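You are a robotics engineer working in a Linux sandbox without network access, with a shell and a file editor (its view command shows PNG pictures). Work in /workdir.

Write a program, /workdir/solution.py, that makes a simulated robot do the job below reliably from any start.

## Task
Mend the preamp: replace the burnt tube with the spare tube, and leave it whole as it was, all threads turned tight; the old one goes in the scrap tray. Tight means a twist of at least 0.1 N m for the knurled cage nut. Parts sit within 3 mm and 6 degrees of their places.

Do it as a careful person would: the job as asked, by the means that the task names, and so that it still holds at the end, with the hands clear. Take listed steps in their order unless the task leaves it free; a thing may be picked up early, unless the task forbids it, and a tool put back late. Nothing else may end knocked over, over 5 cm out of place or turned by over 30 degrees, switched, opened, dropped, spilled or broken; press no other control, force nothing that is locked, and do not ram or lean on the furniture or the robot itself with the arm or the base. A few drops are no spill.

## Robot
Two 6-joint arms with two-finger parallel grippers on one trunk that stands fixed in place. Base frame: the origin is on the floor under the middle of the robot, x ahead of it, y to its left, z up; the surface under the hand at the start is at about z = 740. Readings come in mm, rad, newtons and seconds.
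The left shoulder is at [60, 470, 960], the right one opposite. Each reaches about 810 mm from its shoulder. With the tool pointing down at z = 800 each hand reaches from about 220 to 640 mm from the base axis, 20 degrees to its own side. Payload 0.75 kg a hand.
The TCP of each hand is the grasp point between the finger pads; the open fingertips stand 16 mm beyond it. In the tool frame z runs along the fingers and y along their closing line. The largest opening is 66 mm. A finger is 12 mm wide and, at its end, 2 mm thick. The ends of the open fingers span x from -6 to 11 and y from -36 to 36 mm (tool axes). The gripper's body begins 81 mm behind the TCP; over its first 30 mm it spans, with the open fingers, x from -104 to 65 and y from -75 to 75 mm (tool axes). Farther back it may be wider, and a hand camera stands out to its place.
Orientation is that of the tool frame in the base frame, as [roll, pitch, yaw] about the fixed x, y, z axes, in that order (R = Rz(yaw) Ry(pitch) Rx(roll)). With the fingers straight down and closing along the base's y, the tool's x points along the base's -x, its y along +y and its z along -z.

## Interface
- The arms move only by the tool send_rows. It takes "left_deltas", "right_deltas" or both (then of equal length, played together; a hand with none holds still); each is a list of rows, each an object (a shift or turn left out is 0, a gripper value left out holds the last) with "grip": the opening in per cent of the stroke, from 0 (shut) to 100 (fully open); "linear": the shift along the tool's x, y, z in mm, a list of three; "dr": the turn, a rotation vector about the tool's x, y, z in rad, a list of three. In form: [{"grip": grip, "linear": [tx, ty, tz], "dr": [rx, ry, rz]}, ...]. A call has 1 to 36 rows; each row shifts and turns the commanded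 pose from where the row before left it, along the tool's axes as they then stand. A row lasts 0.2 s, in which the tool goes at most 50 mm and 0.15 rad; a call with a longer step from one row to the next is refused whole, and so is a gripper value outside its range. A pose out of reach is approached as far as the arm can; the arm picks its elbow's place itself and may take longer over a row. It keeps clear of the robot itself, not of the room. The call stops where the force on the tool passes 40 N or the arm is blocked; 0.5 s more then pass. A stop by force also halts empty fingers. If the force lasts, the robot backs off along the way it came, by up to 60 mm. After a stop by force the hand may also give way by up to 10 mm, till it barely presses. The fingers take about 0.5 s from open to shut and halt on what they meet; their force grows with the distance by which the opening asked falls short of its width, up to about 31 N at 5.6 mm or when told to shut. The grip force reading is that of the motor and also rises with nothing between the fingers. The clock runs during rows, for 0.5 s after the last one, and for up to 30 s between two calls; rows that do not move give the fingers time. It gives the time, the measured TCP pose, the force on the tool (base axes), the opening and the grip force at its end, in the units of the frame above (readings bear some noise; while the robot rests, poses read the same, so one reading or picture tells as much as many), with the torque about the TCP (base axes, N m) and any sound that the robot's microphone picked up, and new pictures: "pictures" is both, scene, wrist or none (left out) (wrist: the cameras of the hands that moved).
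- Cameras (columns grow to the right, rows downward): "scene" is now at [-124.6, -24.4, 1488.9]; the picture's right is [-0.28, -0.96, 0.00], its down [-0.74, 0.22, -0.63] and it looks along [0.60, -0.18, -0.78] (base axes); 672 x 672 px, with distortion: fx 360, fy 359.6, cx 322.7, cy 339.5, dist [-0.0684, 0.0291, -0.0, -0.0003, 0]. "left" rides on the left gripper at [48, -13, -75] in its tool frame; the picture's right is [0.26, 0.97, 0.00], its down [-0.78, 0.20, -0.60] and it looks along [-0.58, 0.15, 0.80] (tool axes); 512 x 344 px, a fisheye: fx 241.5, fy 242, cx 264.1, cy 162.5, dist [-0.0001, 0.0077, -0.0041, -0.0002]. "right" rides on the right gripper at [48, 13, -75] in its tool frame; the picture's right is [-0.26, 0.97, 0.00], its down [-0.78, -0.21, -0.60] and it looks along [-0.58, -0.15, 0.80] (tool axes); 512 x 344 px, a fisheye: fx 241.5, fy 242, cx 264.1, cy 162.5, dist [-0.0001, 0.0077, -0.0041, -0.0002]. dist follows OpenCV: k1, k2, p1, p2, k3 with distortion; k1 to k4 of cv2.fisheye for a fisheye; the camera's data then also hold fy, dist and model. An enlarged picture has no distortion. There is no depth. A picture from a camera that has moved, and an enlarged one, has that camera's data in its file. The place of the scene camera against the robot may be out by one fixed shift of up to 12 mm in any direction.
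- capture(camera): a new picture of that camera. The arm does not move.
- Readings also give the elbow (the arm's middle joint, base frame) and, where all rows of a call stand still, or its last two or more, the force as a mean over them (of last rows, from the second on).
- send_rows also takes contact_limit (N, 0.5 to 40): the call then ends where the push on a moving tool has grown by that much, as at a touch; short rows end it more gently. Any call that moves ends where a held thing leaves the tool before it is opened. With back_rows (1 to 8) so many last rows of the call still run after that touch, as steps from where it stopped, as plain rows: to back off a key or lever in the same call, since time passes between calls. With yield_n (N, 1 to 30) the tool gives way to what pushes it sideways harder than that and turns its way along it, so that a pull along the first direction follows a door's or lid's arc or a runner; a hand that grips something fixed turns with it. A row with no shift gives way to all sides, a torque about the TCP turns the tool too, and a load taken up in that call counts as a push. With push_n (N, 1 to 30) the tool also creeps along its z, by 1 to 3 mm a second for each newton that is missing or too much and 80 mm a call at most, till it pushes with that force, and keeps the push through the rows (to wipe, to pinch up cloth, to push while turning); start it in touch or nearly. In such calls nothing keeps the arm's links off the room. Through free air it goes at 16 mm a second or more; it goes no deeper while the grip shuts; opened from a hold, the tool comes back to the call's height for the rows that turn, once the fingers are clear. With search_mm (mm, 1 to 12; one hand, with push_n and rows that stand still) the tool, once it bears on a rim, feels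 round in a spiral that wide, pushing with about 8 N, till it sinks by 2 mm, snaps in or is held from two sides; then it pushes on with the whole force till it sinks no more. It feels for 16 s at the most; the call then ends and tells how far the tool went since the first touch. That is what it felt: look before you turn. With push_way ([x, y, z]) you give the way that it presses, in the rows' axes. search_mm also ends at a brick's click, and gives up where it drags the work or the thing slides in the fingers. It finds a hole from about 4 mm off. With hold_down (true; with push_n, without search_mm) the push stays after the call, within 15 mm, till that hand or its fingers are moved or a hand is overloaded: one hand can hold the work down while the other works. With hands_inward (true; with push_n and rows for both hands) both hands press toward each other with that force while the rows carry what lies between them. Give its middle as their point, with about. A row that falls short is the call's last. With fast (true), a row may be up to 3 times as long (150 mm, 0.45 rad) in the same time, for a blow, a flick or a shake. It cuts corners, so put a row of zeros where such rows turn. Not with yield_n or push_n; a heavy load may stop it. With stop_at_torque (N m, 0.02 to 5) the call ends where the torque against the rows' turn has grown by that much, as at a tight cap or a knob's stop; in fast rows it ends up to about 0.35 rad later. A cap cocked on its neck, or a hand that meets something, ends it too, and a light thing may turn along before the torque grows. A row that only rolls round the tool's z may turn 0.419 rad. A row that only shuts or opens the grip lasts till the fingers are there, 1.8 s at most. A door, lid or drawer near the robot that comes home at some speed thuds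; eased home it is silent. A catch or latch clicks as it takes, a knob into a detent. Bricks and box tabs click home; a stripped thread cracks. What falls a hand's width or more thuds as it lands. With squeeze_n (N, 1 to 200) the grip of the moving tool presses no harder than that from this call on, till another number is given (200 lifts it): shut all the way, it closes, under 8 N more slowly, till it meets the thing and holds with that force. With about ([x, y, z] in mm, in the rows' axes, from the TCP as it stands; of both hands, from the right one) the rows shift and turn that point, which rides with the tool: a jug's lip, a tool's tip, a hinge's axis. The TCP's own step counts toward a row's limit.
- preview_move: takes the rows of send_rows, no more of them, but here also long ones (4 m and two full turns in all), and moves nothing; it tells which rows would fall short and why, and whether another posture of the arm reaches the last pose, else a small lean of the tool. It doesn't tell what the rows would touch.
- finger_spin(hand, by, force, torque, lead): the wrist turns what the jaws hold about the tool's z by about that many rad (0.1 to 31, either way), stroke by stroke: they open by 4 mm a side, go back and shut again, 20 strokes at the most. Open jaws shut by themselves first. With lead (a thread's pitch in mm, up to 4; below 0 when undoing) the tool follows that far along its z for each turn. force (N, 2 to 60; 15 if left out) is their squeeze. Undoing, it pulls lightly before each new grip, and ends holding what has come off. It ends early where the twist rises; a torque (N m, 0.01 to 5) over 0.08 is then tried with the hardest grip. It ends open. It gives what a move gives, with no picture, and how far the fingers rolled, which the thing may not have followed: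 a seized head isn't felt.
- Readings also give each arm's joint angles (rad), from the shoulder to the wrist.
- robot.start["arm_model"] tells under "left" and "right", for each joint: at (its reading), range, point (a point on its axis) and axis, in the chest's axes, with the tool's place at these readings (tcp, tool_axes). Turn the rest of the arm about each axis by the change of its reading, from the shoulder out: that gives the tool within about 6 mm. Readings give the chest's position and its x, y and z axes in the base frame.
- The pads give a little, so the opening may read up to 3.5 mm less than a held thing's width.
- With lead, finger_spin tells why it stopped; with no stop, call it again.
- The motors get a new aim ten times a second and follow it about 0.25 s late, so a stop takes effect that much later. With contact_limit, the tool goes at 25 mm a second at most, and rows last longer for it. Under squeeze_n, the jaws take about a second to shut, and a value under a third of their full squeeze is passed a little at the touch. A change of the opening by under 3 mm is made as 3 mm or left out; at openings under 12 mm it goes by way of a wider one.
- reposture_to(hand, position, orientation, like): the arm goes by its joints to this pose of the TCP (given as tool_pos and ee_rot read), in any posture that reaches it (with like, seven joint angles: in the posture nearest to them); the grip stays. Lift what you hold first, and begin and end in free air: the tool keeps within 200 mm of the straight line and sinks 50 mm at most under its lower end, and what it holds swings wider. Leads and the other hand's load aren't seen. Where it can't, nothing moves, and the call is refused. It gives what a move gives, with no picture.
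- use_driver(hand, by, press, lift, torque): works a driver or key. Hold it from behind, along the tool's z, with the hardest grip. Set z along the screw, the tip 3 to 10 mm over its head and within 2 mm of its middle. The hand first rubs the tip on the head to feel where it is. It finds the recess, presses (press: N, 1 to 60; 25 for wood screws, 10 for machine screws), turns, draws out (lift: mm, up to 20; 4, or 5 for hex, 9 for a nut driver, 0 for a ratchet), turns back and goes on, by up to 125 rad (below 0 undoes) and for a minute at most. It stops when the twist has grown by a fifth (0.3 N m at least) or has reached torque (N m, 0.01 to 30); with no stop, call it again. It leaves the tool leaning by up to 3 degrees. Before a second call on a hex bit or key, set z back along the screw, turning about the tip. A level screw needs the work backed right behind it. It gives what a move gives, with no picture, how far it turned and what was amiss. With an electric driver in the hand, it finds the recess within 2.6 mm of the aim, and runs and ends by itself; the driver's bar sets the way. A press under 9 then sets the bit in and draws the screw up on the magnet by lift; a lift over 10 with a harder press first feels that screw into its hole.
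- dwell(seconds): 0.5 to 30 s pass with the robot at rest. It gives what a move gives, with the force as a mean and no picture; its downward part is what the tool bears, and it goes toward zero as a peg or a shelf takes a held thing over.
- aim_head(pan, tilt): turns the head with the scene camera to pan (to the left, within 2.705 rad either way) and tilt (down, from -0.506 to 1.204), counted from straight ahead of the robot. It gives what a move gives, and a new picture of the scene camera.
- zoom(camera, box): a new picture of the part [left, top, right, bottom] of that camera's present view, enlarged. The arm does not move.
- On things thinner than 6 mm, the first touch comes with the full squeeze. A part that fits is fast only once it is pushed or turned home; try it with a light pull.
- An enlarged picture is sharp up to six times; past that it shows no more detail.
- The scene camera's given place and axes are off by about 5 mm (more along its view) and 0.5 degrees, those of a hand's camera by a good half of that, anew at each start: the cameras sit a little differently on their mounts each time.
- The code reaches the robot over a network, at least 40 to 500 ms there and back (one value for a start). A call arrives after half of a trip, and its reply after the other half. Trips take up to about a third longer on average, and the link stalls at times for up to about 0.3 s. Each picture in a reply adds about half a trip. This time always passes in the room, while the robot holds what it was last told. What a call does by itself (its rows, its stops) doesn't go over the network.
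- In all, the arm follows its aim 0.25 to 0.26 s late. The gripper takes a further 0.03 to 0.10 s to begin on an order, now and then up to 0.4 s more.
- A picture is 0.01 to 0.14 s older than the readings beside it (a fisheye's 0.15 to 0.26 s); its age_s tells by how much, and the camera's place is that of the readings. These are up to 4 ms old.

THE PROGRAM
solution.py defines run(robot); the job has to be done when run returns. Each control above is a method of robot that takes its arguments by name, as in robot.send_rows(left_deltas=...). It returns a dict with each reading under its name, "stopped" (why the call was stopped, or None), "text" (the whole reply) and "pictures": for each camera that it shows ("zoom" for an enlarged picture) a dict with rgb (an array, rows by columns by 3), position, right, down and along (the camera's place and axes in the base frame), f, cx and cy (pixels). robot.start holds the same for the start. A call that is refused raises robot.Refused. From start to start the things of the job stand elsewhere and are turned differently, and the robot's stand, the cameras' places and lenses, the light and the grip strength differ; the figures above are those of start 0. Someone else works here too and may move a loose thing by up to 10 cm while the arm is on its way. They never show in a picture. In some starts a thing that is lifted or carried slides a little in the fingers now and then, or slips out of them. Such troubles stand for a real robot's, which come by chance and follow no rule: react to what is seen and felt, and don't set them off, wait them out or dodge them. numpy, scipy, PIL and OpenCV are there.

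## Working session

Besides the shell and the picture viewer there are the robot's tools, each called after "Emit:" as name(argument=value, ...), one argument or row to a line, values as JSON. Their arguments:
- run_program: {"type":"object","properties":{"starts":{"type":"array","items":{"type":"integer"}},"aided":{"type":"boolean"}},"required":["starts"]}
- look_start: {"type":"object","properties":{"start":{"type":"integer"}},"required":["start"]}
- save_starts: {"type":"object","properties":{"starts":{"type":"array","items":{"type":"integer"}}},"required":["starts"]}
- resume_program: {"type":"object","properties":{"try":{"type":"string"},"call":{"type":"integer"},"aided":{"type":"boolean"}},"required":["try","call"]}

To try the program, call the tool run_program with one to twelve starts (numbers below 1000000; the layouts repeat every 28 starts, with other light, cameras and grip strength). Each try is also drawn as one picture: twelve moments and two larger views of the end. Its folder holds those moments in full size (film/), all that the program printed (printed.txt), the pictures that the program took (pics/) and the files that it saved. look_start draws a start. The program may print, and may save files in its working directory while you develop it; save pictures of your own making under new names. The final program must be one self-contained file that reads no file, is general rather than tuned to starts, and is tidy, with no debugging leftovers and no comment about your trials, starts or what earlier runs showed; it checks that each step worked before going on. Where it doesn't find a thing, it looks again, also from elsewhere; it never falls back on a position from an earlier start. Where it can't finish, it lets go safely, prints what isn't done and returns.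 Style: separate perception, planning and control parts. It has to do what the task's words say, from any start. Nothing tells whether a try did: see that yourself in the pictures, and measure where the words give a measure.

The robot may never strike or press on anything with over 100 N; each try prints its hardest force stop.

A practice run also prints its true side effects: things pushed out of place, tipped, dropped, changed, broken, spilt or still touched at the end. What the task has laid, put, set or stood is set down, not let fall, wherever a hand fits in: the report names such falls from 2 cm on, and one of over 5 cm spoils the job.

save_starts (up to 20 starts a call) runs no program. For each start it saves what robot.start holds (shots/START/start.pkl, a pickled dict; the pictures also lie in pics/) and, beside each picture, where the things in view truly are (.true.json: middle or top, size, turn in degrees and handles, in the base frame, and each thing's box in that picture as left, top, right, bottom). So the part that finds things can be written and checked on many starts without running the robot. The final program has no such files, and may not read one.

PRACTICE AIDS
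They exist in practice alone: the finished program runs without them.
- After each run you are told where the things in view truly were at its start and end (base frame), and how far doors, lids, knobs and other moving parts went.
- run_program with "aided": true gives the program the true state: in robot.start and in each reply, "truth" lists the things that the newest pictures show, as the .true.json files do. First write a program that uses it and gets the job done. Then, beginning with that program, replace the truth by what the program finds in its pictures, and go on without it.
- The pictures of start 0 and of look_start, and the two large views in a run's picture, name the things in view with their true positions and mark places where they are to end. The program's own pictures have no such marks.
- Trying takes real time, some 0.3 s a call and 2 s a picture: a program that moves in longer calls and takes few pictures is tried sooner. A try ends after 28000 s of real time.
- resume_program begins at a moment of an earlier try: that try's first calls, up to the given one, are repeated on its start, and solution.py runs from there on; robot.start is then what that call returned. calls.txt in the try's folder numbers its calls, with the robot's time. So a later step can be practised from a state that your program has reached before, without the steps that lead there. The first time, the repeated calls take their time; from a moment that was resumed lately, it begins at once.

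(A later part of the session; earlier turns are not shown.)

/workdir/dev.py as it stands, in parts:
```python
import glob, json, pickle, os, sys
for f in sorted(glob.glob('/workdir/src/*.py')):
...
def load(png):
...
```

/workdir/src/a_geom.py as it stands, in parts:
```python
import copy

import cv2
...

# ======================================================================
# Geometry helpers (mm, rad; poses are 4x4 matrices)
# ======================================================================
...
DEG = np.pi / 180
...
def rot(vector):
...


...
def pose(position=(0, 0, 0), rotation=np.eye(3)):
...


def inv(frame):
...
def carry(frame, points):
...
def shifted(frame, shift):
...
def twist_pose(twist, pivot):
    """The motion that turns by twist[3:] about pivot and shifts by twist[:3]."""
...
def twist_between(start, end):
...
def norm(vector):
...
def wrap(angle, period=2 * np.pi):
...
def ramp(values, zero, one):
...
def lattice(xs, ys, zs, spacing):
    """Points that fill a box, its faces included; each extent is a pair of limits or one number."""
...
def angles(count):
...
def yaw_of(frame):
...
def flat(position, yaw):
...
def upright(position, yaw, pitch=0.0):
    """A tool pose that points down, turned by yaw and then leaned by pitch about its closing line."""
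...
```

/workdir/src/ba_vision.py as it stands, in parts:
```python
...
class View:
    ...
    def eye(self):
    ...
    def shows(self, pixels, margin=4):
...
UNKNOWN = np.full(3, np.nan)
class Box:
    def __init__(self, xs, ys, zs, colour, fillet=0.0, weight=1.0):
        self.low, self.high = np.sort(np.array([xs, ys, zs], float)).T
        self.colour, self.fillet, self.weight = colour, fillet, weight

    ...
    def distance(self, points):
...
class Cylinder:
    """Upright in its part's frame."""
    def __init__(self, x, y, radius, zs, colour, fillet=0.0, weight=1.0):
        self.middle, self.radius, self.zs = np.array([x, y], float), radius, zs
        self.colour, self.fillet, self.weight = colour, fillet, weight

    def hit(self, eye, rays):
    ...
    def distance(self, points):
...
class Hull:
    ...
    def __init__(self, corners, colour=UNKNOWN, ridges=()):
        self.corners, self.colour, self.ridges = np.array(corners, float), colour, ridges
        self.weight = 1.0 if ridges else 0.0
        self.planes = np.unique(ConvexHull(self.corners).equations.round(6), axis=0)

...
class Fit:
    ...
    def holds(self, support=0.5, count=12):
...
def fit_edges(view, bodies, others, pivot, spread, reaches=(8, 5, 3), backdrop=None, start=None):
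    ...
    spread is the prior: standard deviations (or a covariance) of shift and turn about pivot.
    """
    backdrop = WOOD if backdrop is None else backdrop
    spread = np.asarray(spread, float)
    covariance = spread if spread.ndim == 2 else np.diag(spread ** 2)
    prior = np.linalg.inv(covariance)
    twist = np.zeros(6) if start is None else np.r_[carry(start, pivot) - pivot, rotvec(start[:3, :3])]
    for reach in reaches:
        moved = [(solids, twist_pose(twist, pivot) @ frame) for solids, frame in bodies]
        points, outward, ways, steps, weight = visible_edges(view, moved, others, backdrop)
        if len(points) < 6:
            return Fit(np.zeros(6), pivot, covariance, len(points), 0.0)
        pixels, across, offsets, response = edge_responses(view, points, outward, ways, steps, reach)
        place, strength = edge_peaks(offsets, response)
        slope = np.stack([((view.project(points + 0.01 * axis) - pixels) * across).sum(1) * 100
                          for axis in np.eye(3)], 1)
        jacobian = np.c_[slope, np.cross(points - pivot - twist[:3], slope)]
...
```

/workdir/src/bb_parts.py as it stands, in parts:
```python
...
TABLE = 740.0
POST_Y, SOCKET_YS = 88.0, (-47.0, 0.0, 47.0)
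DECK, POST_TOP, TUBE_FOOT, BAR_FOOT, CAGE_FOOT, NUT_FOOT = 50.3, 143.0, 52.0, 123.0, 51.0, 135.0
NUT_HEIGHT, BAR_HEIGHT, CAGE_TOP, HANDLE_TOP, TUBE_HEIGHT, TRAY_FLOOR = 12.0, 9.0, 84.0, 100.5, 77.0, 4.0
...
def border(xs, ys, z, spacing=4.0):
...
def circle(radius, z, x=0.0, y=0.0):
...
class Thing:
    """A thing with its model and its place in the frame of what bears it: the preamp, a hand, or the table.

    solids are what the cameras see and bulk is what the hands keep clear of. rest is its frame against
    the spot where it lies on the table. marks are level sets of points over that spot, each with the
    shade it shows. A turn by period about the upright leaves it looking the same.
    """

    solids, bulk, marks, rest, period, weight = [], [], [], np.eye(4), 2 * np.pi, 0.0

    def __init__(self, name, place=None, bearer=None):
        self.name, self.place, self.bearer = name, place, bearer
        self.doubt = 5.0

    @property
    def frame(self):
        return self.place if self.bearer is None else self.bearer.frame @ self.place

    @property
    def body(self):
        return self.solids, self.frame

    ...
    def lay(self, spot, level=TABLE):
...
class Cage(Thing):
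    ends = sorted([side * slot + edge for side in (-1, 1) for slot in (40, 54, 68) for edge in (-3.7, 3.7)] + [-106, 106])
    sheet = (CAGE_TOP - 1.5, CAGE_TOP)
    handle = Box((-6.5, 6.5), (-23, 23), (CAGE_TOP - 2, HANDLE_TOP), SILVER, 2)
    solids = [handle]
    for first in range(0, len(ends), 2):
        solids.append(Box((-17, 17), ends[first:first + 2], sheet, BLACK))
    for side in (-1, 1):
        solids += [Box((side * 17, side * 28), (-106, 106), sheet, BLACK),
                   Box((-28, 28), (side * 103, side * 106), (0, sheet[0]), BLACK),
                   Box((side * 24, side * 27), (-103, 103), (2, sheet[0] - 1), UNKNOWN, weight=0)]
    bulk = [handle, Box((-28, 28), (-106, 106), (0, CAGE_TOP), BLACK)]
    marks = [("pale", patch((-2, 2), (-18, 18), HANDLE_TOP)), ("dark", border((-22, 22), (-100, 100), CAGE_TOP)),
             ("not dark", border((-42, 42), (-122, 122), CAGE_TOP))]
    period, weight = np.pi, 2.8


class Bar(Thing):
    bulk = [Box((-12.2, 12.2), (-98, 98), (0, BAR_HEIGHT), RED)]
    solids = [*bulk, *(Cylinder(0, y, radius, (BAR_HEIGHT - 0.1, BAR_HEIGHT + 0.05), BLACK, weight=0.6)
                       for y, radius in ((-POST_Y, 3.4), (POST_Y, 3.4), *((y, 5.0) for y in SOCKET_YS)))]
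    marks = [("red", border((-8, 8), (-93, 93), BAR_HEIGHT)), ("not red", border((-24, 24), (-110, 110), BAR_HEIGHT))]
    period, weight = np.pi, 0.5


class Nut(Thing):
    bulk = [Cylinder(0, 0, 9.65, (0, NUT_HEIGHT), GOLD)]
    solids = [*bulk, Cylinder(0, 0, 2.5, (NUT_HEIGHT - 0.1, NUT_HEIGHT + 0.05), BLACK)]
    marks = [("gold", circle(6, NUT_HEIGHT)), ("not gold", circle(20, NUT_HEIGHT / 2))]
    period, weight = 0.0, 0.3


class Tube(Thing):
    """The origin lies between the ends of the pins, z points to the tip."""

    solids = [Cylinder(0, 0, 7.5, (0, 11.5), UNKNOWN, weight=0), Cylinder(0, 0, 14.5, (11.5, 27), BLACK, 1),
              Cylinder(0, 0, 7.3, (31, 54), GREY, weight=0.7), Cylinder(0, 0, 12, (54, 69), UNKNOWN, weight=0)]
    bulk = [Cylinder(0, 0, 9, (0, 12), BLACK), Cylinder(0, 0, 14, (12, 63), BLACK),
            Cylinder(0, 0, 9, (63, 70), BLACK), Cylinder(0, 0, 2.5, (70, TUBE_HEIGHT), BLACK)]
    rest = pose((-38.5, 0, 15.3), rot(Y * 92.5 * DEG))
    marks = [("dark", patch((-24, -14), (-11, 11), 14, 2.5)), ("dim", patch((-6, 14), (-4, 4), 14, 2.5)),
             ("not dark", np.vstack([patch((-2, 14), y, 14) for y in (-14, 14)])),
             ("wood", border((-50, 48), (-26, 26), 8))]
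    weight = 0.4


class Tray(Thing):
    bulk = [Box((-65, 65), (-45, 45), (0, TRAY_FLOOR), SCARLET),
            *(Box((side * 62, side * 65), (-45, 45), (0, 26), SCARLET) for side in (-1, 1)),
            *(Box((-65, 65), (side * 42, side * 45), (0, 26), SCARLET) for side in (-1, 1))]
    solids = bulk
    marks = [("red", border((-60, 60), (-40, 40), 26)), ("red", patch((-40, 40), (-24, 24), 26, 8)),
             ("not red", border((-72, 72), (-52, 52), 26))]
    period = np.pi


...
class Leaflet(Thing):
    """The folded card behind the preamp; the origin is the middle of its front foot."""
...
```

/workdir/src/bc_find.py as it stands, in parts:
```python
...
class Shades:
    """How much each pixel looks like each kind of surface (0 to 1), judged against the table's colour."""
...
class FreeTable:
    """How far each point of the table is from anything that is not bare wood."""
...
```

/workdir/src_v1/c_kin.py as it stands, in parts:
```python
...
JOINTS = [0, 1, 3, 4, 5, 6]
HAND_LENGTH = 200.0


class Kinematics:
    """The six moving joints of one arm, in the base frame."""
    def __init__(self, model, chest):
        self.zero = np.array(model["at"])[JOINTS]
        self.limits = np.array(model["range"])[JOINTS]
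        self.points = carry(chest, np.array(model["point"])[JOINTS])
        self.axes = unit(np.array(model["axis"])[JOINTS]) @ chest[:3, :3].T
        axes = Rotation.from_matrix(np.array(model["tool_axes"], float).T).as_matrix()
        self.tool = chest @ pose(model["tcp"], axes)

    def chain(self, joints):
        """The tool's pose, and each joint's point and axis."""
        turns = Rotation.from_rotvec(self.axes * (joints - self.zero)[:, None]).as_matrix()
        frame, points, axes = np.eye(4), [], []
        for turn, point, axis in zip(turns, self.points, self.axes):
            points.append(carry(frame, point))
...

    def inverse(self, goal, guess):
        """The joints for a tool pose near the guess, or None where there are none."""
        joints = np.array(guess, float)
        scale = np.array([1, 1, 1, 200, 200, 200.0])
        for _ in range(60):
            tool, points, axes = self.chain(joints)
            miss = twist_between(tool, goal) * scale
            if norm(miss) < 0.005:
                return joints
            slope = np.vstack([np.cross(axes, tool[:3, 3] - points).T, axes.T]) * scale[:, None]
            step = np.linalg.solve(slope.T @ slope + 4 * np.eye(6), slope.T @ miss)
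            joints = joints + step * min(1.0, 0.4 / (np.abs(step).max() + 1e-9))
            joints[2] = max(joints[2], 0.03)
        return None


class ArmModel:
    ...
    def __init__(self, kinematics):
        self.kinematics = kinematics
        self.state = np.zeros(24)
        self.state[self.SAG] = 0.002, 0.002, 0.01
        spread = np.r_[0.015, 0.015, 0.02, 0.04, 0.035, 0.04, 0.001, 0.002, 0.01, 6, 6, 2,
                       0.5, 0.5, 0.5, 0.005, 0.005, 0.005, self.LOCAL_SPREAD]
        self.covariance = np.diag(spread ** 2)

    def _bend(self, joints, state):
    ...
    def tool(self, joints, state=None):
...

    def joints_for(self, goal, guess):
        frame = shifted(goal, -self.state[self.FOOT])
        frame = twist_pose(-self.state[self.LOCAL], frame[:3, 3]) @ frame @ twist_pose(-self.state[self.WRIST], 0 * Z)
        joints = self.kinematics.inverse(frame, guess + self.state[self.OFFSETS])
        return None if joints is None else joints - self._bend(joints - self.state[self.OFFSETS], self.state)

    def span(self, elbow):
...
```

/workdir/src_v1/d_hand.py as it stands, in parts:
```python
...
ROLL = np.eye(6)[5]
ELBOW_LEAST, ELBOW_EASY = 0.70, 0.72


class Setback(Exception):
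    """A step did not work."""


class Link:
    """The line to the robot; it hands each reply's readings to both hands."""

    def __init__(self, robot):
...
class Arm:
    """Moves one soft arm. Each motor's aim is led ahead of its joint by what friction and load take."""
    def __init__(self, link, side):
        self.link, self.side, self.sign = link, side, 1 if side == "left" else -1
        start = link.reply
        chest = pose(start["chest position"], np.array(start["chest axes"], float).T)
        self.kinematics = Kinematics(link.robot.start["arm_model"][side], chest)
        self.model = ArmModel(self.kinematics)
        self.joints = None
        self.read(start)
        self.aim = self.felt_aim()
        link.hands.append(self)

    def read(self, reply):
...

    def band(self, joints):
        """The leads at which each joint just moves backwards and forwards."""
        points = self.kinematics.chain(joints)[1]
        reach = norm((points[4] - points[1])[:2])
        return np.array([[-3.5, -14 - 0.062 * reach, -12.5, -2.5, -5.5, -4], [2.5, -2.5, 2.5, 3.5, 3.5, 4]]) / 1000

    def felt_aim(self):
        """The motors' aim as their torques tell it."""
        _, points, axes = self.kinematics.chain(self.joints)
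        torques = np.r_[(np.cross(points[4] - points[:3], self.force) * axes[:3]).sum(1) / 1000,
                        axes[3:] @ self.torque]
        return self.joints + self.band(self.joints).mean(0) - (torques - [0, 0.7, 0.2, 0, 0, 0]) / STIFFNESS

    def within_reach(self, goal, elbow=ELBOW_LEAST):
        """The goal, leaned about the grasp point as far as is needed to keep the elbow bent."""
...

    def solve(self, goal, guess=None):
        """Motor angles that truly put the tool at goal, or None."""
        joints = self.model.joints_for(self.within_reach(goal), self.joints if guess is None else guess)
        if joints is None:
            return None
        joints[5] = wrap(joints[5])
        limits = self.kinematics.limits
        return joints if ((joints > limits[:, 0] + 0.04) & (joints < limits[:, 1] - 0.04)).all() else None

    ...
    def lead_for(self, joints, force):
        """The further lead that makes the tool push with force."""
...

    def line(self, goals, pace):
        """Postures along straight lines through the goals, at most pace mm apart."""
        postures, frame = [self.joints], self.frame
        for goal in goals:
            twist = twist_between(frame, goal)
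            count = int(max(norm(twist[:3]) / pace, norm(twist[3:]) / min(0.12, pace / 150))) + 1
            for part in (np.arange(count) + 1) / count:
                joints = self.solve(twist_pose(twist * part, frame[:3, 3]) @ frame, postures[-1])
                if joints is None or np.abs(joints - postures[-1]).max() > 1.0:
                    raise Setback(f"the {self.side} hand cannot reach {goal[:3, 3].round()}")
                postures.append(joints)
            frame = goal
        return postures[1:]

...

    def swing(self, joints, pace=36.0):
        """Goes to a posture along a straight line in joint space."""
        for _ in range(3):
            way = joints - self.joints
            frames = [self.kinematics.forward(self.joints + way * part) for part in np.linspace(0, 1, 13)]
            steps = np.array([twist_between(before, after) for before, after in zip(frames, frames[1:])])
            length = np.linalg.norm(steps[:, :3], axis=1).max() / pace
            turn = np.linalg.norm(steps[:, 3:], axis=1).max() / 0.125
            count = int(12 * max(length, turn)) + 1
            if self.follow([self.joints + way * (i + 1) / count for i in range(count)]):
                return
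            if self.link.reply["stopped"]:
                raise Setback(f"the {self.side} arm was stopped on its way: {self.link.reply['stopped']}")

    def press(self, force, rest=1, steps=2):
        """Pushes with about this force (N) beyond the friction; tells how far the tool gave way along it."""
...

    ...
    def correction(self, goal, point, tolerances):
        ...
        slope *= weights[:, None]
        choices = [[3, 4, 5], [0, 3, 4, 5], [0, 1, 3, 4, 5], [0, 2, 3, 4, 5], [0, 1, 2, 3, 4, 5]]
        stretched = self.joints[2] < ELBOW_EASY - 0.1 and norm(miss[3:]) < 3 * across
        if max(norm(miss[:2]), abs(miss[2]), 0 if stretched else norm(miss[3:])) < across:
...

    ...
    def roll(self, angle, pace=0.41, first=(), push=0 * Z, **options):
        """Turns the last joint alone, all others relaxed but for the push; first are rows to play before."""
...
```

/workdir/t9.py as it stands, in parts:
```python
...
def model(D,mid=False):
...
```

View /workdir/pics/m.png

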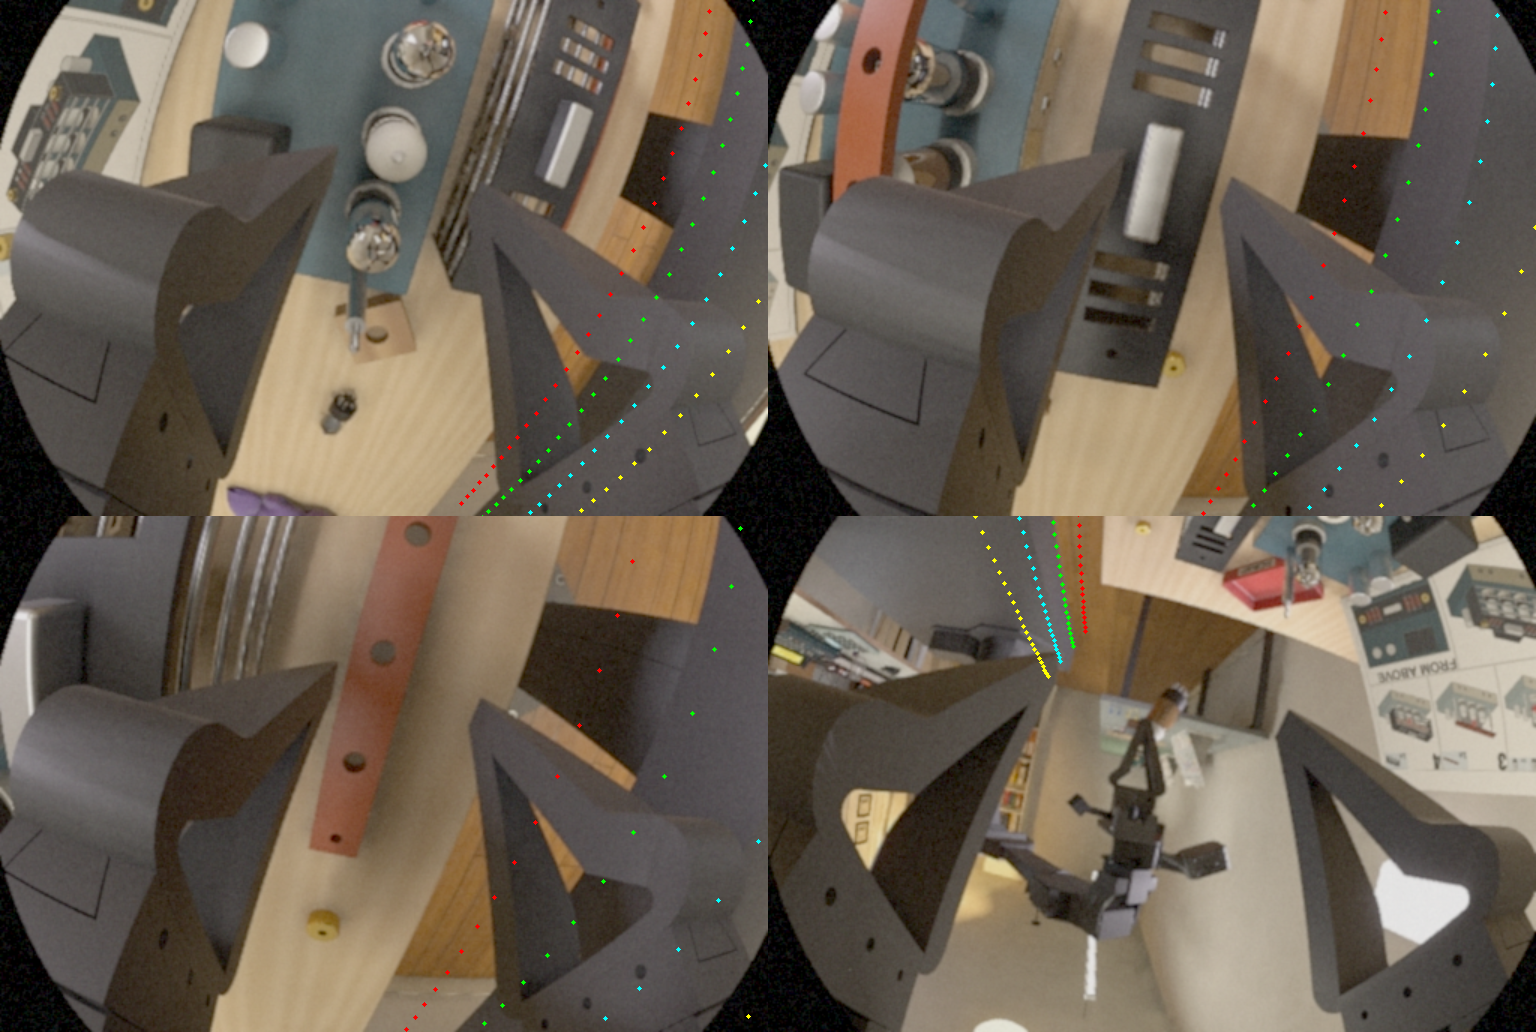

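```bash
cd /workdir
python3 - <<'EOF'
s=open('src/c_kin.py').read()
s=s.replace('''        self.tool = chest @ pose(model["tcp"], axes)

''','''        self.tool = chest @ pose(model["tcp"], axes)
        _, points, axes = self.chain(np.zeros(6))
        upper = points[2] - points[1]
        self.shoulder, self.mirror = points[1], np.where(np.abs(axes[:, 2]) > 0.5, np.sign(axes[:, 2]), 1)
        self.upper, self.crook, self.fore = norm(upper), np.arctan2(upper[0], upper[2]), norm(points[4] - points[2])

''')
s=s.replace('''    def inverse(self, goal, guess):''','''    def postures(self, frames):
        """The joints for many tool poses at once, elbow up; a pose out of reach gets a straight elbow."""
        wrist = frames[:, :3, 3] - HAND_LENGTH * frames[:, :3, 2] - self.shoulder
        heading = np.arctan2(wrist[:, 1], wrist[:, 0])
        cosine = ((wrist ** 2).sum(1) - self.upper ** 2 - self.fore ** 2) / (2 * self.upper * self.fore)
        bend = np.arccos(np.clip(cosine, -1, 1))
        slant = np.arctan2(np.hypot(wrist[:, 0], wrist[:, 1]), wrist[:, 2])
        slant -= np.arctan2(self.fore * np.sin(bend), self.upper + self.fore * np.cos(bend))
        forearm = Rotation.from_euler("ZY", np.c_[heading, slant + bend]).as_matrix()
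        hand = forearm.transpose(0, 2, 1) @ frames[:, :3, :3]
        return self.mirror * np.c_[heading, slant - self.crook, bend + self.crook,
                                   np.arctan2(hand[:, 1, 2], hand[:, 0, 2]), np.arccos(np.clip(hand[:, 2, 2], -1, 1)),
                                   np.arctan2(hand[:, 2, 1], -hand[:, 2, 0])]

    def skeletons(self, postures):
        """The elbows, wrists and tool poses of many postures at once."""
        heading, slant, bend, *hand = (self.mirror * postures).T
        upper = Rotation.from_euler("ZY", np.c_[heading, slant + self.crook])
        forearm = Rotation.from_euler("ZY", np.c_[heading, slant + bend])
        elbows = self.shoulder + upper.apply(self.upper * Z)
        wrists = elbows + forearm.apply(self.fore * Z)
        frames = np.tile(np.eye(4), (len(postures), 1, 1))
        frames[:, :3, :3] = (forearm * Rotation.from_euler("ZYZ", np.transpose(hand))).as_matrix()
        frames[:, :3, 3] = wrists + HAND_LENGTH * frames[:, :3, 2]
        return elbows, wrists, frames

    def inverse(self, goal, guess):''')
s=s.replace('''        spread = np.r_[0.015, 0.015, 0.02, 0.04, 0.035, 0.04, 0.001, 0.002, 0.01, 6, 6, 2,''','''        spread = np.r_[0.018, 0.015, 0.02, 0.04, 0.035, 0.04, 0.001, 0.002, 0.01, 10, 10, 2,''')
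s=s.replace('''    def joints_for(self, goal, guess):
        frame = shifted(goal, -self.state[self.FOOT])
        frame = twist_pose(-self.state[self.LOCAL], frame[:3, 3]) @ frame @ twist_pose(-self.state[self.WRIST], 0 * Z)
        joints = self.kinematics.inverse(frame, guess + self.state[self.OFFSETS])
        return None if joints is None else joints - self._bend(joints - self.state[self.OFFSETS], self.state)
''','''    def joints_for(self, goal):
        frame = shifted(goal, -self.state[self.FOOT])
        frame = twist_pose(-self.state[self.LOCAL], frame[:3, 3]) @ frame @ twist_pose(-self.state[self.WRIST], 0 * Z)
        joints = self.kinematics.inverse(frame, self.kinematics.postures(frame[None])[0])
        return None if joints is None else joints - self._bend(joints - self.state[self.OFFSETS], self.state)

    def postures(self, frames):
        """Rough motor angles for many tool poses."""
        postures = self.kinematics.postures(shifted(frames, -self.state[self.FOOT])) - self._bend(USUAL_POSTURE, self.state)
        postures[:, 5] = wrap(postures[:, 5])
        return postures

    def skeletons(self, postures):
        elbows, wrists, frames = self.kinematics.skeletons(postures + self._bend(USUAL_POSTURE, self.state))
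        foot = self.state[self.FOOT]
        return elbows + foot, wrists + foot, shifted(frames, foot)
''')
s=s.replace('HAND_LENGTH = 200.0\n','HAND_LENGTH = 200.0\nUSUAL_POSTURE = np.array([0, 0.6, 1.3, 0, 1.2, 0])\nELBOW_LEAST, ELBOW_EASY = 0.70, 0.76\n')
open('src/c_kin.py','w').write(s)

s=open('src/d_hand.py').read()
s=s.replace('ELBOW_LEAST, ELBOW_EASY = 0.70, 0.72\n','')
s=s.replace('''class Setback(Exception):
    """A step did not work."""


''','')
s=s.replace('''        self.joints = None
        self.read(start)''','''        self.joints, self.held = None, None
        self.read(start)''')
s=s.replace('''    def band(self, joints):
        """The leads at which each joint just moves backwards and forwards."""
''','''    def band(self, joints):
        """The leads at which each joint just moves backwards and forwards, with what the hand holds."""
        return self.friction(joints) + (self.lead_for(joints, self.held.weight * Z) if self.held else 0)

    def friction(self, joints):
''')
s=s.replace("return self.joints + self.band(self.joints).mean(0) - (torques","return self.joints + self.friction(self.joints).mean(0) - (torques")
s=s.replace('''    def solve(self, goal, guess=None):
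        """Motor angles that truly put the tool at goal, or None."""
        joints = self.model.joints_for(self.within_reach(goal), self.joints if guess is None else guess)
''','''    def solve(self, goal):
        """Motor angles that truly put the tool at goal, or None."""
        joints = self.model.joints_for(self.within_reach(goal))
''')
s=s.replace('''    def line(self, goals, pace):
        """Postures along straight lines through the goals, at most pace mm apart."""
        postures, frame = [self.joints], self.frame
''','''    def line(self, goals, pace, start=None):
        """Postures along straight lines through the goals, at most pace mm apart."""
        postures = [self.joints if start is None else start]
        frame = self.model.tool(postures[0])
''')
s=s.replace("@ frame, postures[-1])","@ frame)")
a=s.index('    def swing(');b=s.index('    def press(')
s=s[:a]+'''    def arc(self, start, end, pace):
        """Postures along a straight line in joint space."""
        frames = self.kinematics.skeletons(np.linspace(start, end, 13))[2]
        steps = np.array([twist_between(before, after) for before, after in zip(frames, frames[1:])])
        length = np.linalg.norm(steps[:, :3], axis=1).max() / pace
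        turn = np.linalg.norm(steps[:, 3:], axis=1).max() / min(0.125, pace / 240)
        return list(np.linspace(start, end, int(12 * max(length, turn)) + 2)[1:])

'''+s[b:]
s=s.replace("stretched = self.joints[2] < ELBOW_EASY - 0.1 and","stretched = self.joints[2] < ELBOW_LEAST - 0.08 and")
open('src/d_hand.py','w').write(s)
s=open('src/a_geom.py').read()
s=s.replace('''# ======================================================================
# Geometry''','''
class Setback(Exception):
    """A step did not work."""


# ======================================================================
# Geometry''')
open('src/a_geom.py','w').write(s)
EOF
cat > src/cc_plan.py <<'EOF'


# ======================================================================
# Planning: clearance, grasps, places and routes
# ======================================================================

PAD = np.array([2.5, 0, 8.0])
ROBOT_BULK = [Box((-300, 175), (-620, 620), (793, 834), UNKNOWN),
              *(Cylinder(60, y, 105, (834, 925), UNKNOWN) for y in (-470, 470))]


def balls(points, radius):
    return np.c_[points, np.full(len(points), radius)]


HAND_BALLS = np.vstack([
    balls(lattice((-20, 12), (-68, 68), (-84, -96), 14), 13),
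    balls(lattice((28, 56), (-17, 17), (-80, -85), 14), 13),
    balls(lattice((-94, -74), (-17, 17), -102, 14), 14),
    balls(lattice((-110, -40), (-17, 17), (-118, -132), 18), 15),
    balls(lattice(0, 0, (-135, -200), 22), 48)])


def finger_balls(opening):
    """Points on both fingers, for the clearance test."""
    sections = [(15, -1.1, 8.4, 2.4), (7, -4, 10, 6), (-2, -7, 11.7, 10), (-12, -11, 13.6, 14.7), (-24, -15, 16, 20),
                (-38, -21, 29, 28), (-50, -28, 29, 29), (-68, -28, 22, 29)]
    points = [lattice((low, high), side * (opening / 2 + np.array([0, outer])), z, 12)
              for side in (-1, 1) for z, low, high, outer in sections]
    return balls(np.vstack(points), 1.5)


def thing_balls(thing):
    """Points on a thing's bulk, in its own frame."""
    found = []
    for solid in thing.bulk:
        if isinstance(solid, Box):
            points = lattice(*zip(solid.low, solid.high), 16)
            found.append(balls(points[solid.distance(points) > -0.1], 0))
        else:
            radius = min(solid.radius, np.ptp(solid.zs) / 2)
            found += [balls(circle(solid.radius - radius, z, *solid.middle), radius)
                      for z in np.linspace(solid.zs[0] + radius, solid.zs[1] - radius, 3)]
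    return np.unique(np.vstack(found).round(2), axis=0)


def moved_balls(frame, spheres):
    return np.c_[carry(frame, spheres[:, :3]), spheres[:, 3]]


def clearances(arm, postures, spheres, obstacles):
    """The least gap between the obstacles and the arm with these spheres on its tool, for each posture."""
    elbows, wrists, frames = arm.model.skeletons(postures)
    parts = np.linspace(0.1, 1, 7)[None, :, None]
    points = np.concatenate([spheres[:, :3] @ frames[:, :3, :3].transpose(0, 2, 1) + frames[:, None, :3, 3],
                             wrists[:, None] + parts * (elbows - wrists)[:, None]], 1)
    radii = np.r_[spheres[:, 3], np.full(parts.size, 42.0)]
    gaps = points[..., 2] - radii - TABLE + 4
    for thing in obstacles:
        local = carry(inv(thing.frame), points)
        near = thing.extent.distance(local) - radii < 60
        if near.any():
            closest = np.min([solid.distance(local[near]) for solid in thing.bulk], axis=0)
            gaps[near] = np.minimum(gaps[near], closest - np.broadcast_to(radii, near.shape)[near])
    return gaps.min(1)


def strain(arm, postures):
    """How awkward each posture is; infinite where the arm cannot work in it."""
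    limits = arm.kinematics.limits
    room = np.minimum(postures - limits[:, 0], limits[:, 1] - postures)
    cost = 1.5 * ramp(postures[:, 2], 1.15, ELBOW_EASY) ** 2 + ramp(room, 0.5, 0.1).sum(1)
    cost += 0.25 * postures[:, 3] ** 2 + 0.02 * postures[:, 5] ** 2 + 2 * ramp(postures[:, 4], 0.7, 0.3) ** 2
    cost += 2 * ramp(postures[:, 2], 2.1, 2.7)
    usable = (postures[:, 2] > ELBOW_EASY) & (room.min(1) > 0.12) & (postures[:, 4] > 0.3) & (np.abs(postures[:, 3]) < 2.2)
    return np.where(usable, cost, np.inf)


class Options:
    """Poses that a thing could be taken from or put in, each with a cost; rise is the straight way over them."""

    def __init__(self, frames, costs=0.0, rise=45.0):
        self.frames = np.array(frames).reshape(-1, 4, 4)
        self.costs, self.rise = np.broadcast_to(costs, len(self.frames)), rise

    def best(self, arm, grasp, opening, obstacles, limit=np.inf):
        """The least cost at which the arm serves one of the poses with this grasp, and that pose."""
        if not len(self.frames):
            return np.inf, None
        low, high = (arm.model.postures(shifted(self.frames @ grasp, Z * height)) for height in (1.5, self.rise))
        costs = self.costs + np.maximum(strain(arm, low), strain(arm, high))
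        costs[np.abs(low - high).max(1) > 1.5] = np.inf
        order, best = np.argsort(costs), (limit, None)
        tips, body = finger_balls(opening), HAND_BALLS
        for first in range(0, min(len(order), 400), 16):
            batch = order[first:first + 16]
            batch = batch[costs[batch] < best[0]]
            if not len(batch):
                break
            postures = np.vstack([low[batch], (low[batch] + high[batch]) / 2])
            gaps = [clearances(arm, postures, spheres, obstacles).reshape(2, -1).min(0) for spheres in (tips, body)]
            totals = costs[batch] + 2 * ramp(gaps[0], 5, 0) + 2 * ramp(gaps[1], 20, 0)
            totals[np.minimum(*gaps) < 0] = np.inf
            if totals.min() < best[0]:
                best = totals.min(), self.frames[batch[totals.argmin()]]
        return (np.inf, None) if best[1] is None else best


def pad_grasp(height, yaw, pitch, short=0.0):
    """A tool pose in a thing's frame with the pads on its upright axis."""
    return upright(Z * height, yaw, pitch) @ pose(-PAD - Z * short)


def grasps_of(thing):
    """Tool poses in the thing's frame, each with a cost."""
    if isinstance(thing, Nut):
        return [(upright(Z * 17, 0), 0.0)]
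    if isinstance(thing, Tube):
        return [(pad_grasp(height, 0, pitch * DEG, short), (abs(pitch) / 70) ** 2 + short / 2)
                for pitch in range(-100, 101, 10) for height, short in ((53, 0), (46, 0), (46, 3))]
    height = CAGE_TOP + 9.5 if isinstance(thing, Cage) else 9.0
    return [(pad_grasp(height, 90 * DEG, pitch * DEG), ((pitch - 18) / 25) ** 2) for pitch in (-20, -10, 0, 10, 20, 30, 40)]


def spun(frame, turns):
    return [frame @ flat(0 * Z, turn) for turn in turns]


def likenesses(thing, frame, rise):
    """The poses in which the thing is just as it is at frame."""
    if isinstance(thing, Tube) and abs(frame[2, 2]) < 0.7:
        rolls = np.array([0, -9, 9, -18, 18, -27, 27]) * DEG
        return Options(spun(frame, np.r_[rolls, rolls + np.pi]), np.tile(np.abs(rolls) * 6, 2), rise)
    return Options(spun(frame, angles(2 if thing.period == np.pi else 24)), 0.0, rise)


def tray_places(tray):
    """The tube in the tray, lying or with its tip still raised."""
    frames, costs = [], []
    for tilt in np.array([2, 12, 22, 32]) * DEG:
        lowest = max(9 * np.cos(tilt), 14.5 * np.cos(tilt) - 11.5 * np.sin(tilt))
        lying = pose((-38.5, 0, TRAY_FLOOR + lowest), rot(Y * (np.pi / 2 - tilt)))
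        for turn in np.array([0, -15, 15, -30, 30]) * DEG:
            for yaw in (turn, turn + np.pi):
                frames += spun(tray.frame @ flat(0 * Z, yaw) @ lying, (0, np.pi))
                costs += [8 * tilt ** 2 + 2 * turn ** 2] * 2
    return Options(frames, costs)


def parking_places(thing, free, others, near):
    """Spots on the bare table, the better the more room they leave round the other things."""
    spots = lattice((230, 620), (-400, 760), TABLE, 30)
    spots = spots[free.distance(spots) > 30]
    outline = moved_balls(thing.rest, thing_balls(thing))
    height = (outline[:, 2] + outline[:, 3]).max()
    outline = outline[ConvexHull(outline[:, :2], qhull_options="QJ").vertices]
    outline = np.vstack([outline + part * (np.roll(outline, 1, 0) - outline) for part in (0, 0.25, 0.5, 0.75)])
    frames, costs = [], []
    for yaw in angles(12):
        points = spots[:, None] + carry(flat(0 * Z, yaw), outline[:, :3] * [1, 1, 0]) + 8 * Z
        room = (free.distance(points) - outline[:, 3]).min(1)
        cost = 2 * ramp(room, 45, 15) + np.linalg.norm(spots[:, :2] - near[:2], axis=1) / 400
        for other in others:
            gap = (other.extent.distance(carry(inv(other.frame), points)) - outline[:, 3]).min(1)
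            cost += 4 * ramp(gap, other.berth + 1.4 * height, 20) ** 2
            room = np.minimum(room, gap - 10)
        for spot, spot_cost in zip(spots[room > 15], cost[room > 15]):
            variants = spun(flat(spot, yaw) @ thing.rest, (0, np.pi) if isinstance(thing, Tube) else (0,))
            frames += variants
            costs += [spot_cost] * len(variants)
    return Options(frames, costs)


class Carry:
    """One pick and place: the hand, its pose at the pick, the thing's pose there and at the place."""

    def __init__(self, cost, hand, grasp, start, goal):
        self.cost, self.hand, self.grasp, self.start, self.goal = cost, hand, grasp, start, goal


def plan_carry(hands, thing, starts, goals, obstacles, later=()):
    """The cheapest way to take the thing at one of the starts and put it at one of the goals, or None."""
    best = None
    for hand in hands:
        for grasp, cost in grasps_of(thing):
            limit = (best.cost if best else np.inf) - cost
            taking, start = starts.best(hand, grasp, thing.opening, obstacles, limit)
            if start is not None:
                putting, goal = goals.best(hand, grasp, thing.opening, [*obstacles, *later], limit - taking)
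                if goal is not None:
                    best = Carry(cost + taking + putting, hand, grasp, start, goal)
    return best


def plan_route(arm, goal, obstacles, pace):
    """Postures that take the tool straight up, across in joint space, and straight down to goal."""
    spheres = np.vstack([HAND_BALLS, finger_balls(arm.opening)])
    if arm.held:
        spheres = np.vstack([spheres, moved_balls(arm.held.place, thing_balls(arm.held))])
    end = arm.solve(goal)
    if end is None:
        raise Setback(f"the {arm.side} hand cannot reach {goal[:3, 3].round()}")
    legs = []
    for posture in (arm.joints, end):
        frame, ladder = arm.model.tool(posture), {0: [posture]}
        for height in (45, 100, 170, 250):
            try:
                ladder[height] = [posture, *arm.line([shifted(frame, Z * height)], min(pace, 22), posture)]
            except Setback:
                break
        legs.append(ladder)
    best = (-np.inf, None)
    for up, down in sorted(itertools.product(*legs), key=sum):
        across = arm.arc(legs[0][up][-1], legs[1][down][-1], pace)
        gap = clearances(arm, np.array([legs[0][up][-1], *across]), spheres, obstacles).min()
        if gap > best[0] + 2:
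            best = gap, legs[0][up][1:] + across + legs[1][down][-2::-1]
        if gap > 22:
            break
    if best[0] < 2:
        raise Setback(f"the {arm.side} hand has no free way to {goal[:3, 3].round()}")
    return best[1]
EOF
python3 - <<'EOF'
s=open('/workdir/src/a_geom.py').read()
s=s.replace('import copy\n','import itertools\n')
open('/workdir/src/a_geom.py','w').write(s)
s=open('/workdir/src/bb_parts.py').read()
s=s.replace('''    shade it shows. A turn by period about the upright leaves it looking the same.
    """

    solids, bulk, marks, rest, period, weight = [], [], [], np.eye(4), 2 * np.pi, 0.0

    def __init__(self, name, place=None, bearer=None):
        self.name, self.place, self.bearer = name, place, bearer
        self.doubt = 5.0
''','''    shade it shows. A turn by period about the upright leaves it looking the same. berth is the room that
    is kept round it, and opening how wide the fingers come to it.
    """

    solids, bulk, marks, rest, period = [], [], [], np.eye(4), 2 * np.pi
    weight, berth, width, opening = 0.0, 50.0, 0.0, 0.0

    def __init__(self, name, place=None, bearer=None):
        self.name, self.place, self.bearer = name, place, bearer
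        self.doubt = 5.0
        corners = np.vstack([solid.bounds for solid in self.bulk])
        self.extent = Box(*zip(corners.min(0), corners.max(0)), UNKNOWN)
''')
s=s.replace("period, weight = np.pi, 2.8","period, weight, width, opening = np.pi, 2.8, 13.5, 30.0")
s=s.replace("period, weight = np.pi, 0.5","period, weight, width, opening = np.pi, 0.5, 23.0, 38.0")
s=s.replace("period, weight = 0.0, 0.3","period, weight, width, opening = 0.0, 0.3, 18.2, 29.0")
s=s.replace("    weight = 0.4\n","    weight, berth, width, opening = 0.4, 110.0, 25.0, 36.0\n")
s=s.replace('''             ("not red", border((-72, 72), (-52, 52), 26))]
    period = np.pi''','''             ("not red", border((-72, 72), (-52, 52), 26))]
    period, berth = np.pi, 70.0''')
open('/workdir/src/bb_parts.py','w').write(s)
s=open('/workdir/src/ba_vision.py').read()
s=s.replace('''        self.low, self.high = np.sort(np.array([xs, ys, zs], float)).T
''','''        self.low, self.high = self.bounds = np.sort(np.array([xs, ys, zs], float)).T
''')
s=s.replace('''        self.middle, self.radius, self.zs = np.array([x, y], float), radius, zs
''','''        self.middle, self.radius, self.zs = np.array([x, y], float), radius, zs
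        self.bounds = np.array([(x - radius, y - radius, zs[0]), (x + radius, y + radius, zs[1])])
''')
s=s.replace('''        self.weight = 1.0 if ridges else 0.0
''','''        self.bounds, self.weight = self.corners, 1.0 if ridges else 0.0
''')
open('/workdir/src/ba_vision.py','w').write(s)
s=open('/workdir/src/cc_plan.py').read()
s=s.replace('''ROBOT_BULK = [Box((-300, 175), (-620, 620), (793, 834), UNKNOWN),
              *(Cylinder(60, y, 105, (834, 925), UNKNOWN) for y in (-470, 470))]
''','')
open('/workdir/src/cc_plan.py','w').write(s)
open('/workdir/src/bb_parts.py','a').write('''

class Trunk(Thing):
    """The robot's own plate with the feet of its arms."""

    bulk = [Box((-300, 175), (-620, 620), (793, 834), UNKNOWN, weight=0),
            *(Cylinder(60, y, 105, (834, 925), UNKNOWN, weight=0) for y in (-470, 470))]
    solids = bulk
''')
s=open('/workdir/dev.py').read()
s=s.replace('import glob,','import copy, glob,')
open('/workdir/dev.py','w').write(s)
EOF
cat > t12.py <<'EOF'
from dev import *
import time
def T(n):
    out=[]
    for f in glob.glob(f'shots/{n}/pics/*.true.json'):
        d=json.load(open(f)); out+=d if isinstance(d,list) else d.get('things',d)
    return {t['name']:t for t in out if 'centre' in t}
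class FR:
    Refused=Exception
    def __init__(s,n): s.start=pickle.load(open(f'shots/{n}/start.pkl','rb'))
def setup(n):
    link=Link(FR(n)); L,R=Arm(link,'left'),Arm(link,'right'); tr=T(n)
    def mk(K,name,dy):
        t=K(name); t.lay(flat(tr[name]['centre'],(tr[name]['yaw']+dy)*DEG)); return t
    pre=mk(Preamp,'burnt tube',90); tray=mk(Tray,'scrap tray',0); stand=mk(Stand,'tube stand',0); spare=mk(Tube,'spare tube',-90)
    leaf=Leaflet('leaf',pre.frame@pose((175,20,0))); trunk=Trunk('trunk',np.eye(4))
    tubes=[Tube('t',pose((0,y,TUBE_FOOT)),pre) for y in SOCKET_YS]
    free=FreeTable(Shades(load(glob.glob(f'shots/{n}/pics/*scene.png')[0])))
    return L,R,pre,tray,stand,spare,leaf,trunk,tubes,free
def show(c):
    if c is None: return 'NONE'
    def d(f):
        t=f@c.grasp; q=c.hand.model.postures(t[None])[0]
        return f"{t[:3,3].round()} lean {np.degrees(np.arccos(-t[2,2])):.0f} az {np.degrees(np.arctan2(-t[1,2],-t[0,2])):.0f} cam{'up' if t[2,0]>0 else 'dn'} e{q[2]:.1f} r{q[3]:.1f}"
    return f"{c.hand.side[0]} {c.cost:.1f}: {d(c.start)} -> {d(c.goal)}"
if __name__=='__main__':
  for n in range(14):
    L,R,pre,tray,stand,spare,leaf,trunk,tubes,free=setup(n); H=(L,R); print(n,pre.frame[:2,3])
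    base=[pre,tray,stand,leaf,trunk]
    t0=time.time()
    cage=Cage('cage',pose(Z*CAGE_FOOT),pre); bar=Bar('bar',pose(Z*BAR_FOOT),pre)
    c=plan_carry(H,cage,likenesses(cage,cage.frame,105),parking_places(cage,free,base[:4]+[spare],pre.frame[:3,3]),base+[spare]); print('  cage ',show(c),np.degrees(yaw_of(c.goal)).round() if c else '')
    cage.bearer=None; cage.place=c.goal; base.append(cage)
    c=plan_carry(H,bar,likenesses(bar,bar.frame,45),parking_places(bar,free,base[:4]+[spare,cage],pre.frame[:3,3]),base+[spare]); print('  bar  ',show(c))
    bar.bearer=None; bar.place=c.goal; base.append(bar)
    base+=[tubes[0],tubes[2]]
    c=plan_carry(H,tubes[1],likenesses(tubes[1],tubes[1].frame,40),tray_places(tray),base+[spare]); print('  burnt',show(c))
    c=plan_carry(H,spare,likenesses(spare,spare.frame,45),likenesses(tubes[1],tubes[1].frame,40),base); print('  spare',show(c),round(time.time()-t0,1))
EOF
python3 t12.py
```

```text
0 [357. -40.]
  cage  l 1.7: [357. -34. 890.] lean 30 az 90 camup e1.3 r0.4 -> [386. 463. 839.] lean 30 az -0 camup e1.8 r0.0 -90.0
  bar   l 1.1: [357. -35. 879.] lean 20 az 90 camup e1.1 r0.2 -> [320. 249. 756.] lean 20 az -90 camup e1.9 r-0.3
  burnt r 1.2: [359. -46. 851.] lean 30 az -75 camup e1.6 r0.6 -> [ 466. -272.  774.] lean 48 az -81 camdn e1.7 r1.0
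  spare r 6.5: [211.  38. 759.] lean 29 az -45 camup e1.4 r0.7 -> [350. -40. 850.] lean 70 az -180 camdn e1.7 r-1.5 2.7
1 [407.  60.]
  cage  l 1.7: [407.  65. 891.] lean 20 az 90 camup e1.4 r0.3 -> [617. 577. 840.] lean 20 az -120 camup e1.2 r-0.3 150.0
  bar   l 0.5: [407.  65. 879.] lean 20 az 90 camup e1.4 r0.3 -> [290. 130. 756.] lean 20 az -90 camup e1.6 r-0.2
  burnt r 1.4: [405.  54. 851.] lean 30 az -105 camup e1.1 r0.3 -> [ 459. -191.  774.] lean 48 az -77 camdn e1.6 r1.1
  spare l 4.8: [333. 385. 757.] lean 43 az 122 camup e2.6 r1.9 -> [402.  60. 852.] lean 50 az -180 camdn e1.6 r-1.2 2.4
2 [457.  60.]
  cage  l 2.4: [457.  66. 890.] lean 30 az 90 camup e1.3 r0.5 -> [320. 677. 839.] lean 30 az 90 camup e1.9 r0.3 0.0
  bar   l 0.8: [457.  65. 879.] lean 20 az 90 camup e1.2 r0.3 -> [320. 101. 756.] lean 20 az -90 camup e1.3 r-0.2
  burnt r 3.1: [455.  54. 851.] lean 30 az -105 camup e0.9 r0.3 -> [ 485. -170.  774.] lean 48 az -108 camdn e1.8 r1.6
  spare l 1.1: [448. 388. 757.] lean 43 az 71 camup e1.7 r0.7 -> [452.  60. 852.] lean 50 az -180 camdn e1.5 r-1.2 1.9
3 [457.  60.]
  cage  l 1.5: [457.  66. 890.] lean 30 az 90 camup e1.3 r0.5 -> [446. 492. 839.] lean 30 az -0 camup e1.4 r-0.0 -90.0
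  bar   l 0.8: [457.  65. 879.] lean 20 az 90 camup e1.2 r0.3 -> [414. 311. 756.] lean 20 az -30 camup e1.6 r-0.0
  burnt r 2.6: [455.  54. 851.] lean 30 az -105 camup e0.9 r0.3 -> [ 413. -191.  774.] lean 48 az 128 camdn e1.5 r-0.8
  spare l 3.0: [345.  52. 761.] lean 13 az -99 camup e1.1 r-0.1 -> [450.  60. 842.] lean 80 az -180 camdn e1.6 r-1.8 2.0
4 [407.  60.]
  cage  l 1.4: [407.  65. 891.] lean 20 az 90 camup e1.4 r0.3 -> [415. 552. 840.] lean 20 az -0 camup e1.7 r-0.1 -90.0
  bar   l 1.0: [407.  65. 879.] lean 20 az 90 camup e1.4 r0.3 -> [384. 376. 756.] lean 20 az 30 camup e1.9 r0.3
  burnt r 1.3: [405.  54. 851.] lean 30 az -105 camup e1.1 r0.3 -> [ 390. -194.  774.] lean 48 az -68 camdn e1.8 r1.1
  spare NONE 2.2
5 [407.  60.]
  cage  l 1.2: [407.  65. 891.] lean 20 az 90 camup e1.4 r0.3 -> [415. 492. 840.] lean 20 az -0 camup e1.8 r-0.0 -90.0
  bar   l 1.2: [407.  65. 879.] lean 20 az 90 camup e1.4 r0.3 -> [415. 344. 756.] lean 20 az -0 camup e1.7 r0.1
  burnt r 1.4: [405.  54. 851.] lean 30 az -105 camup e1.1 r0.3 -> [ 416. -184.  774.] lean 48 az -71 camdn e1.7 r1.1
  spare l 6.2: [289. 198. 761.] lean 13 az 133 camdn e2.2 r-0.0 -> [399.  60. 844.] lean 80 az -180 camup e1.7 r-1.7 2.4
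6 [457. -40.]
  cage  l 3.9: [457. -33. 889.] lean 40 az 90 camup e1.0 r0.7 -> [416. 489. 838.] lean 40 az -30 camup e1.5 r-0.3 -120.0
  bar   r 1.7: [457. -45. 879.] lean 20 az -90 camup e1.1 r0.3 -> [ 560. -316.  756.] lean 20 az -90 camup e1.3 r0.4
  burnt r 1.1: [457. -46. 851.] lean 30 az -90 camup e1.3 r0.5 -> [ 432. -255.  774.] lean 48 az -85 camdn e1.9 r1.2
  spare r 2.6: [293. -62. 762.] lean 23 az -163 camdn e1.8 r-0.6 -> [449. -40. 838.] lean 70 az -180 camup e1.5 r-1.6 2.0
7 [407.  10.]
  cage  l 1.6: [407.  16. 890.] lean 30 az 90 camup e1.4 r0.5 -> [416. 492. 839.] lean 30 az -0 camup e1.6 r-0.0 -90.0
  bar   l 0.9: [407.  15. 879.] lean 20 az 90 camup e1.2 r0.3 -> [443. 309. 756.] lean 20 az -60 camup e1.5 r-0.2
  burnt r 1.3: [407.   4. 851.] lean 30 az -90 camup e1.3 r0.5 -> [ 416. -237.  774.] lean 48 az -78 camdn e1.9 r1.1
  spare l 4.4: [328. 115. 758.] lean 34 az 93 camup e2.1 r1.4 -> [401.  10. 851.] lean 60 az -180 camdn e1.4 r-1.3 2.4
8 [457. 110.]
  cage  l 1.5: [457. 115. 891.] lean 20 az 90 camup e1.4 r0.3 -> [475. 611. 840.] lean 20 az -0 camup e1.3 r-0.1 -90.0
  bar   l 0.7: [457. 114. 879.] lean 10 az 90 camup e1.2 r0.1 -> [320.  80. 756.] lean 10 az 90 camup e1.7 r0.2
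  burnt r 6.2: [455. 107. 853.] lean 40 az -120 camdn e0.8 r0.1 -> [ 583. -166.  772.] lean 38 az -104 camup e1.2 r0.8
  spare l 2.2: [372. 319. 761.] lean 23 az -74 camdn e1.9 r-0.3 -> [449. 110. 845.] lean 70 az -180 camup e1.8 r-1.8 2.4
9 [457. 110.]
  cage  l 1.2: [457. 115. 891.] lean 20 az 90 camup e1.4 r0.3 -> [475. 552. 840.] lean 20 az -0 camup e1.4 r-0.1 -90.0
  bar   l 0.8: [457. 115. 879.] lean 20 az 90 camup e1.4 r0.3 -> [444. 371. 756.] lean 20 az -30 camup e1.6 r-0.1
  burnt l 5.9: [459. 116. 851.] lean 30 az 75 camup e1.4 r0.6 -> [403. -95. 781.] lean 38 az 81 camdn e0.9 r0.7
  spare l 1.5: [336.  82. 761.] lean 42 az -144 camdn e1.4 r-0.8 -> [449. 110. 848.] lean 50 az -180 camup e1.7 r-1.3 2.5
10 [407.  60.]
  cage  l 1.5: [407.  65. 891.] lean 20 az 90 camup e1.4 r0.3 -> [415. 582. 840.] lean 20 az -0 camup e1.7 r-0.1 -90.0
  bar   l 0.9: [407.  64. 879.] lean 10 az 90 camup e1.3 r0.1 -> [290.  72. 756.] lean 10 az -90 camup e1.4 r-0.1
  burnt r 1.5: [405.  54. 851.] lean 30 az -105 camup e1.1 r0.3 -> [ 346. -143.  774.] lean 48 az 166 camdn e1.9 r-1.2
  spare l 1.7: [431. 251. 761.] lean 42 az 23 camdn e1.2 r0.5 -> [399.  60. 848.] lean 50 az -180 camup e1.7 r-1.2 2.5
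11 [357.  10.]
  cage  l 1.3: [357.  15. 891.] lean 20 az 90 camup e1.4 r0.3 -> [385. 463. 840.] lean 20 az -0 camup e1.9 r0.0 -90.0
  bar   l 0.9: [357.  15. 879.] lean 20 az 90 camup e1.4 r0.3 -> [385. 314. 756.] lean 20 az -0 camup e1.8 r0.1
  burnt r 1.2: [359.   4. 851.] lean 30 az -75 camup e1.4 r0.6 -> [ 436. -250.  774.] lean 48 az -77 camdn e1.8 r1.1
  spare NONE 3.3
12 [457. 160.]
  cage  l 1.2: [457. 165. 891.] lean 20 az 90 camup e1.5 r0.4 -> [475. 611. 840.] lean 20 az -0 camup e1.3 r-0.1 -90.0
  bar   l 0.8: [457. 164. 879.] lean 10 az 90 camup e1.4 r0.2 -> [320.  50. 756.] lean 10 az 90 camup e1.6 r0.1
  burnt l 3.0: [449. 160. 848.] lean 50 az -180 camup e1.9 r-1.4 -> [453. -54. 775.] lean 28 az 118 camdn e0.9 r0.1
  spare l 5.8: [306. 299. 761.] lean 9 az -125 camup e2.3 r-0.3 -> [449. 160. 840.] lean 90 az -180 camdn e2.0 r-2.1 2.5
13 [457. 110.]
  cage  l 1.6: [457. 115. 891.] lean 20 az 90 camup e1.4 r0.3 -> [445. 582. 840.] lean 20 az -0 camup e1.5 r-0.1 -90.0
  bar   l 1.7: [457. 115. 879.] lean 20 az 90 camup e1.4 r0.3 -> [587. 488. 756.] lean 20 az -120 camup e1.4 r-0.4
  burnt l 3.0: [449. 110. 848.] lean 50 az -180 camup e1.7 r-1.3 -> [ 410. -125.  768.] lean 38 az 118 camdn e0.9 r0.1
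  spare l 1.5: [436. 348. 758.] lean 33 az 39 camup e1.6 r0.4 -> [451. 110. 851.] lean 60 az -180 camdn e1.8 r-1.6 2.2
```

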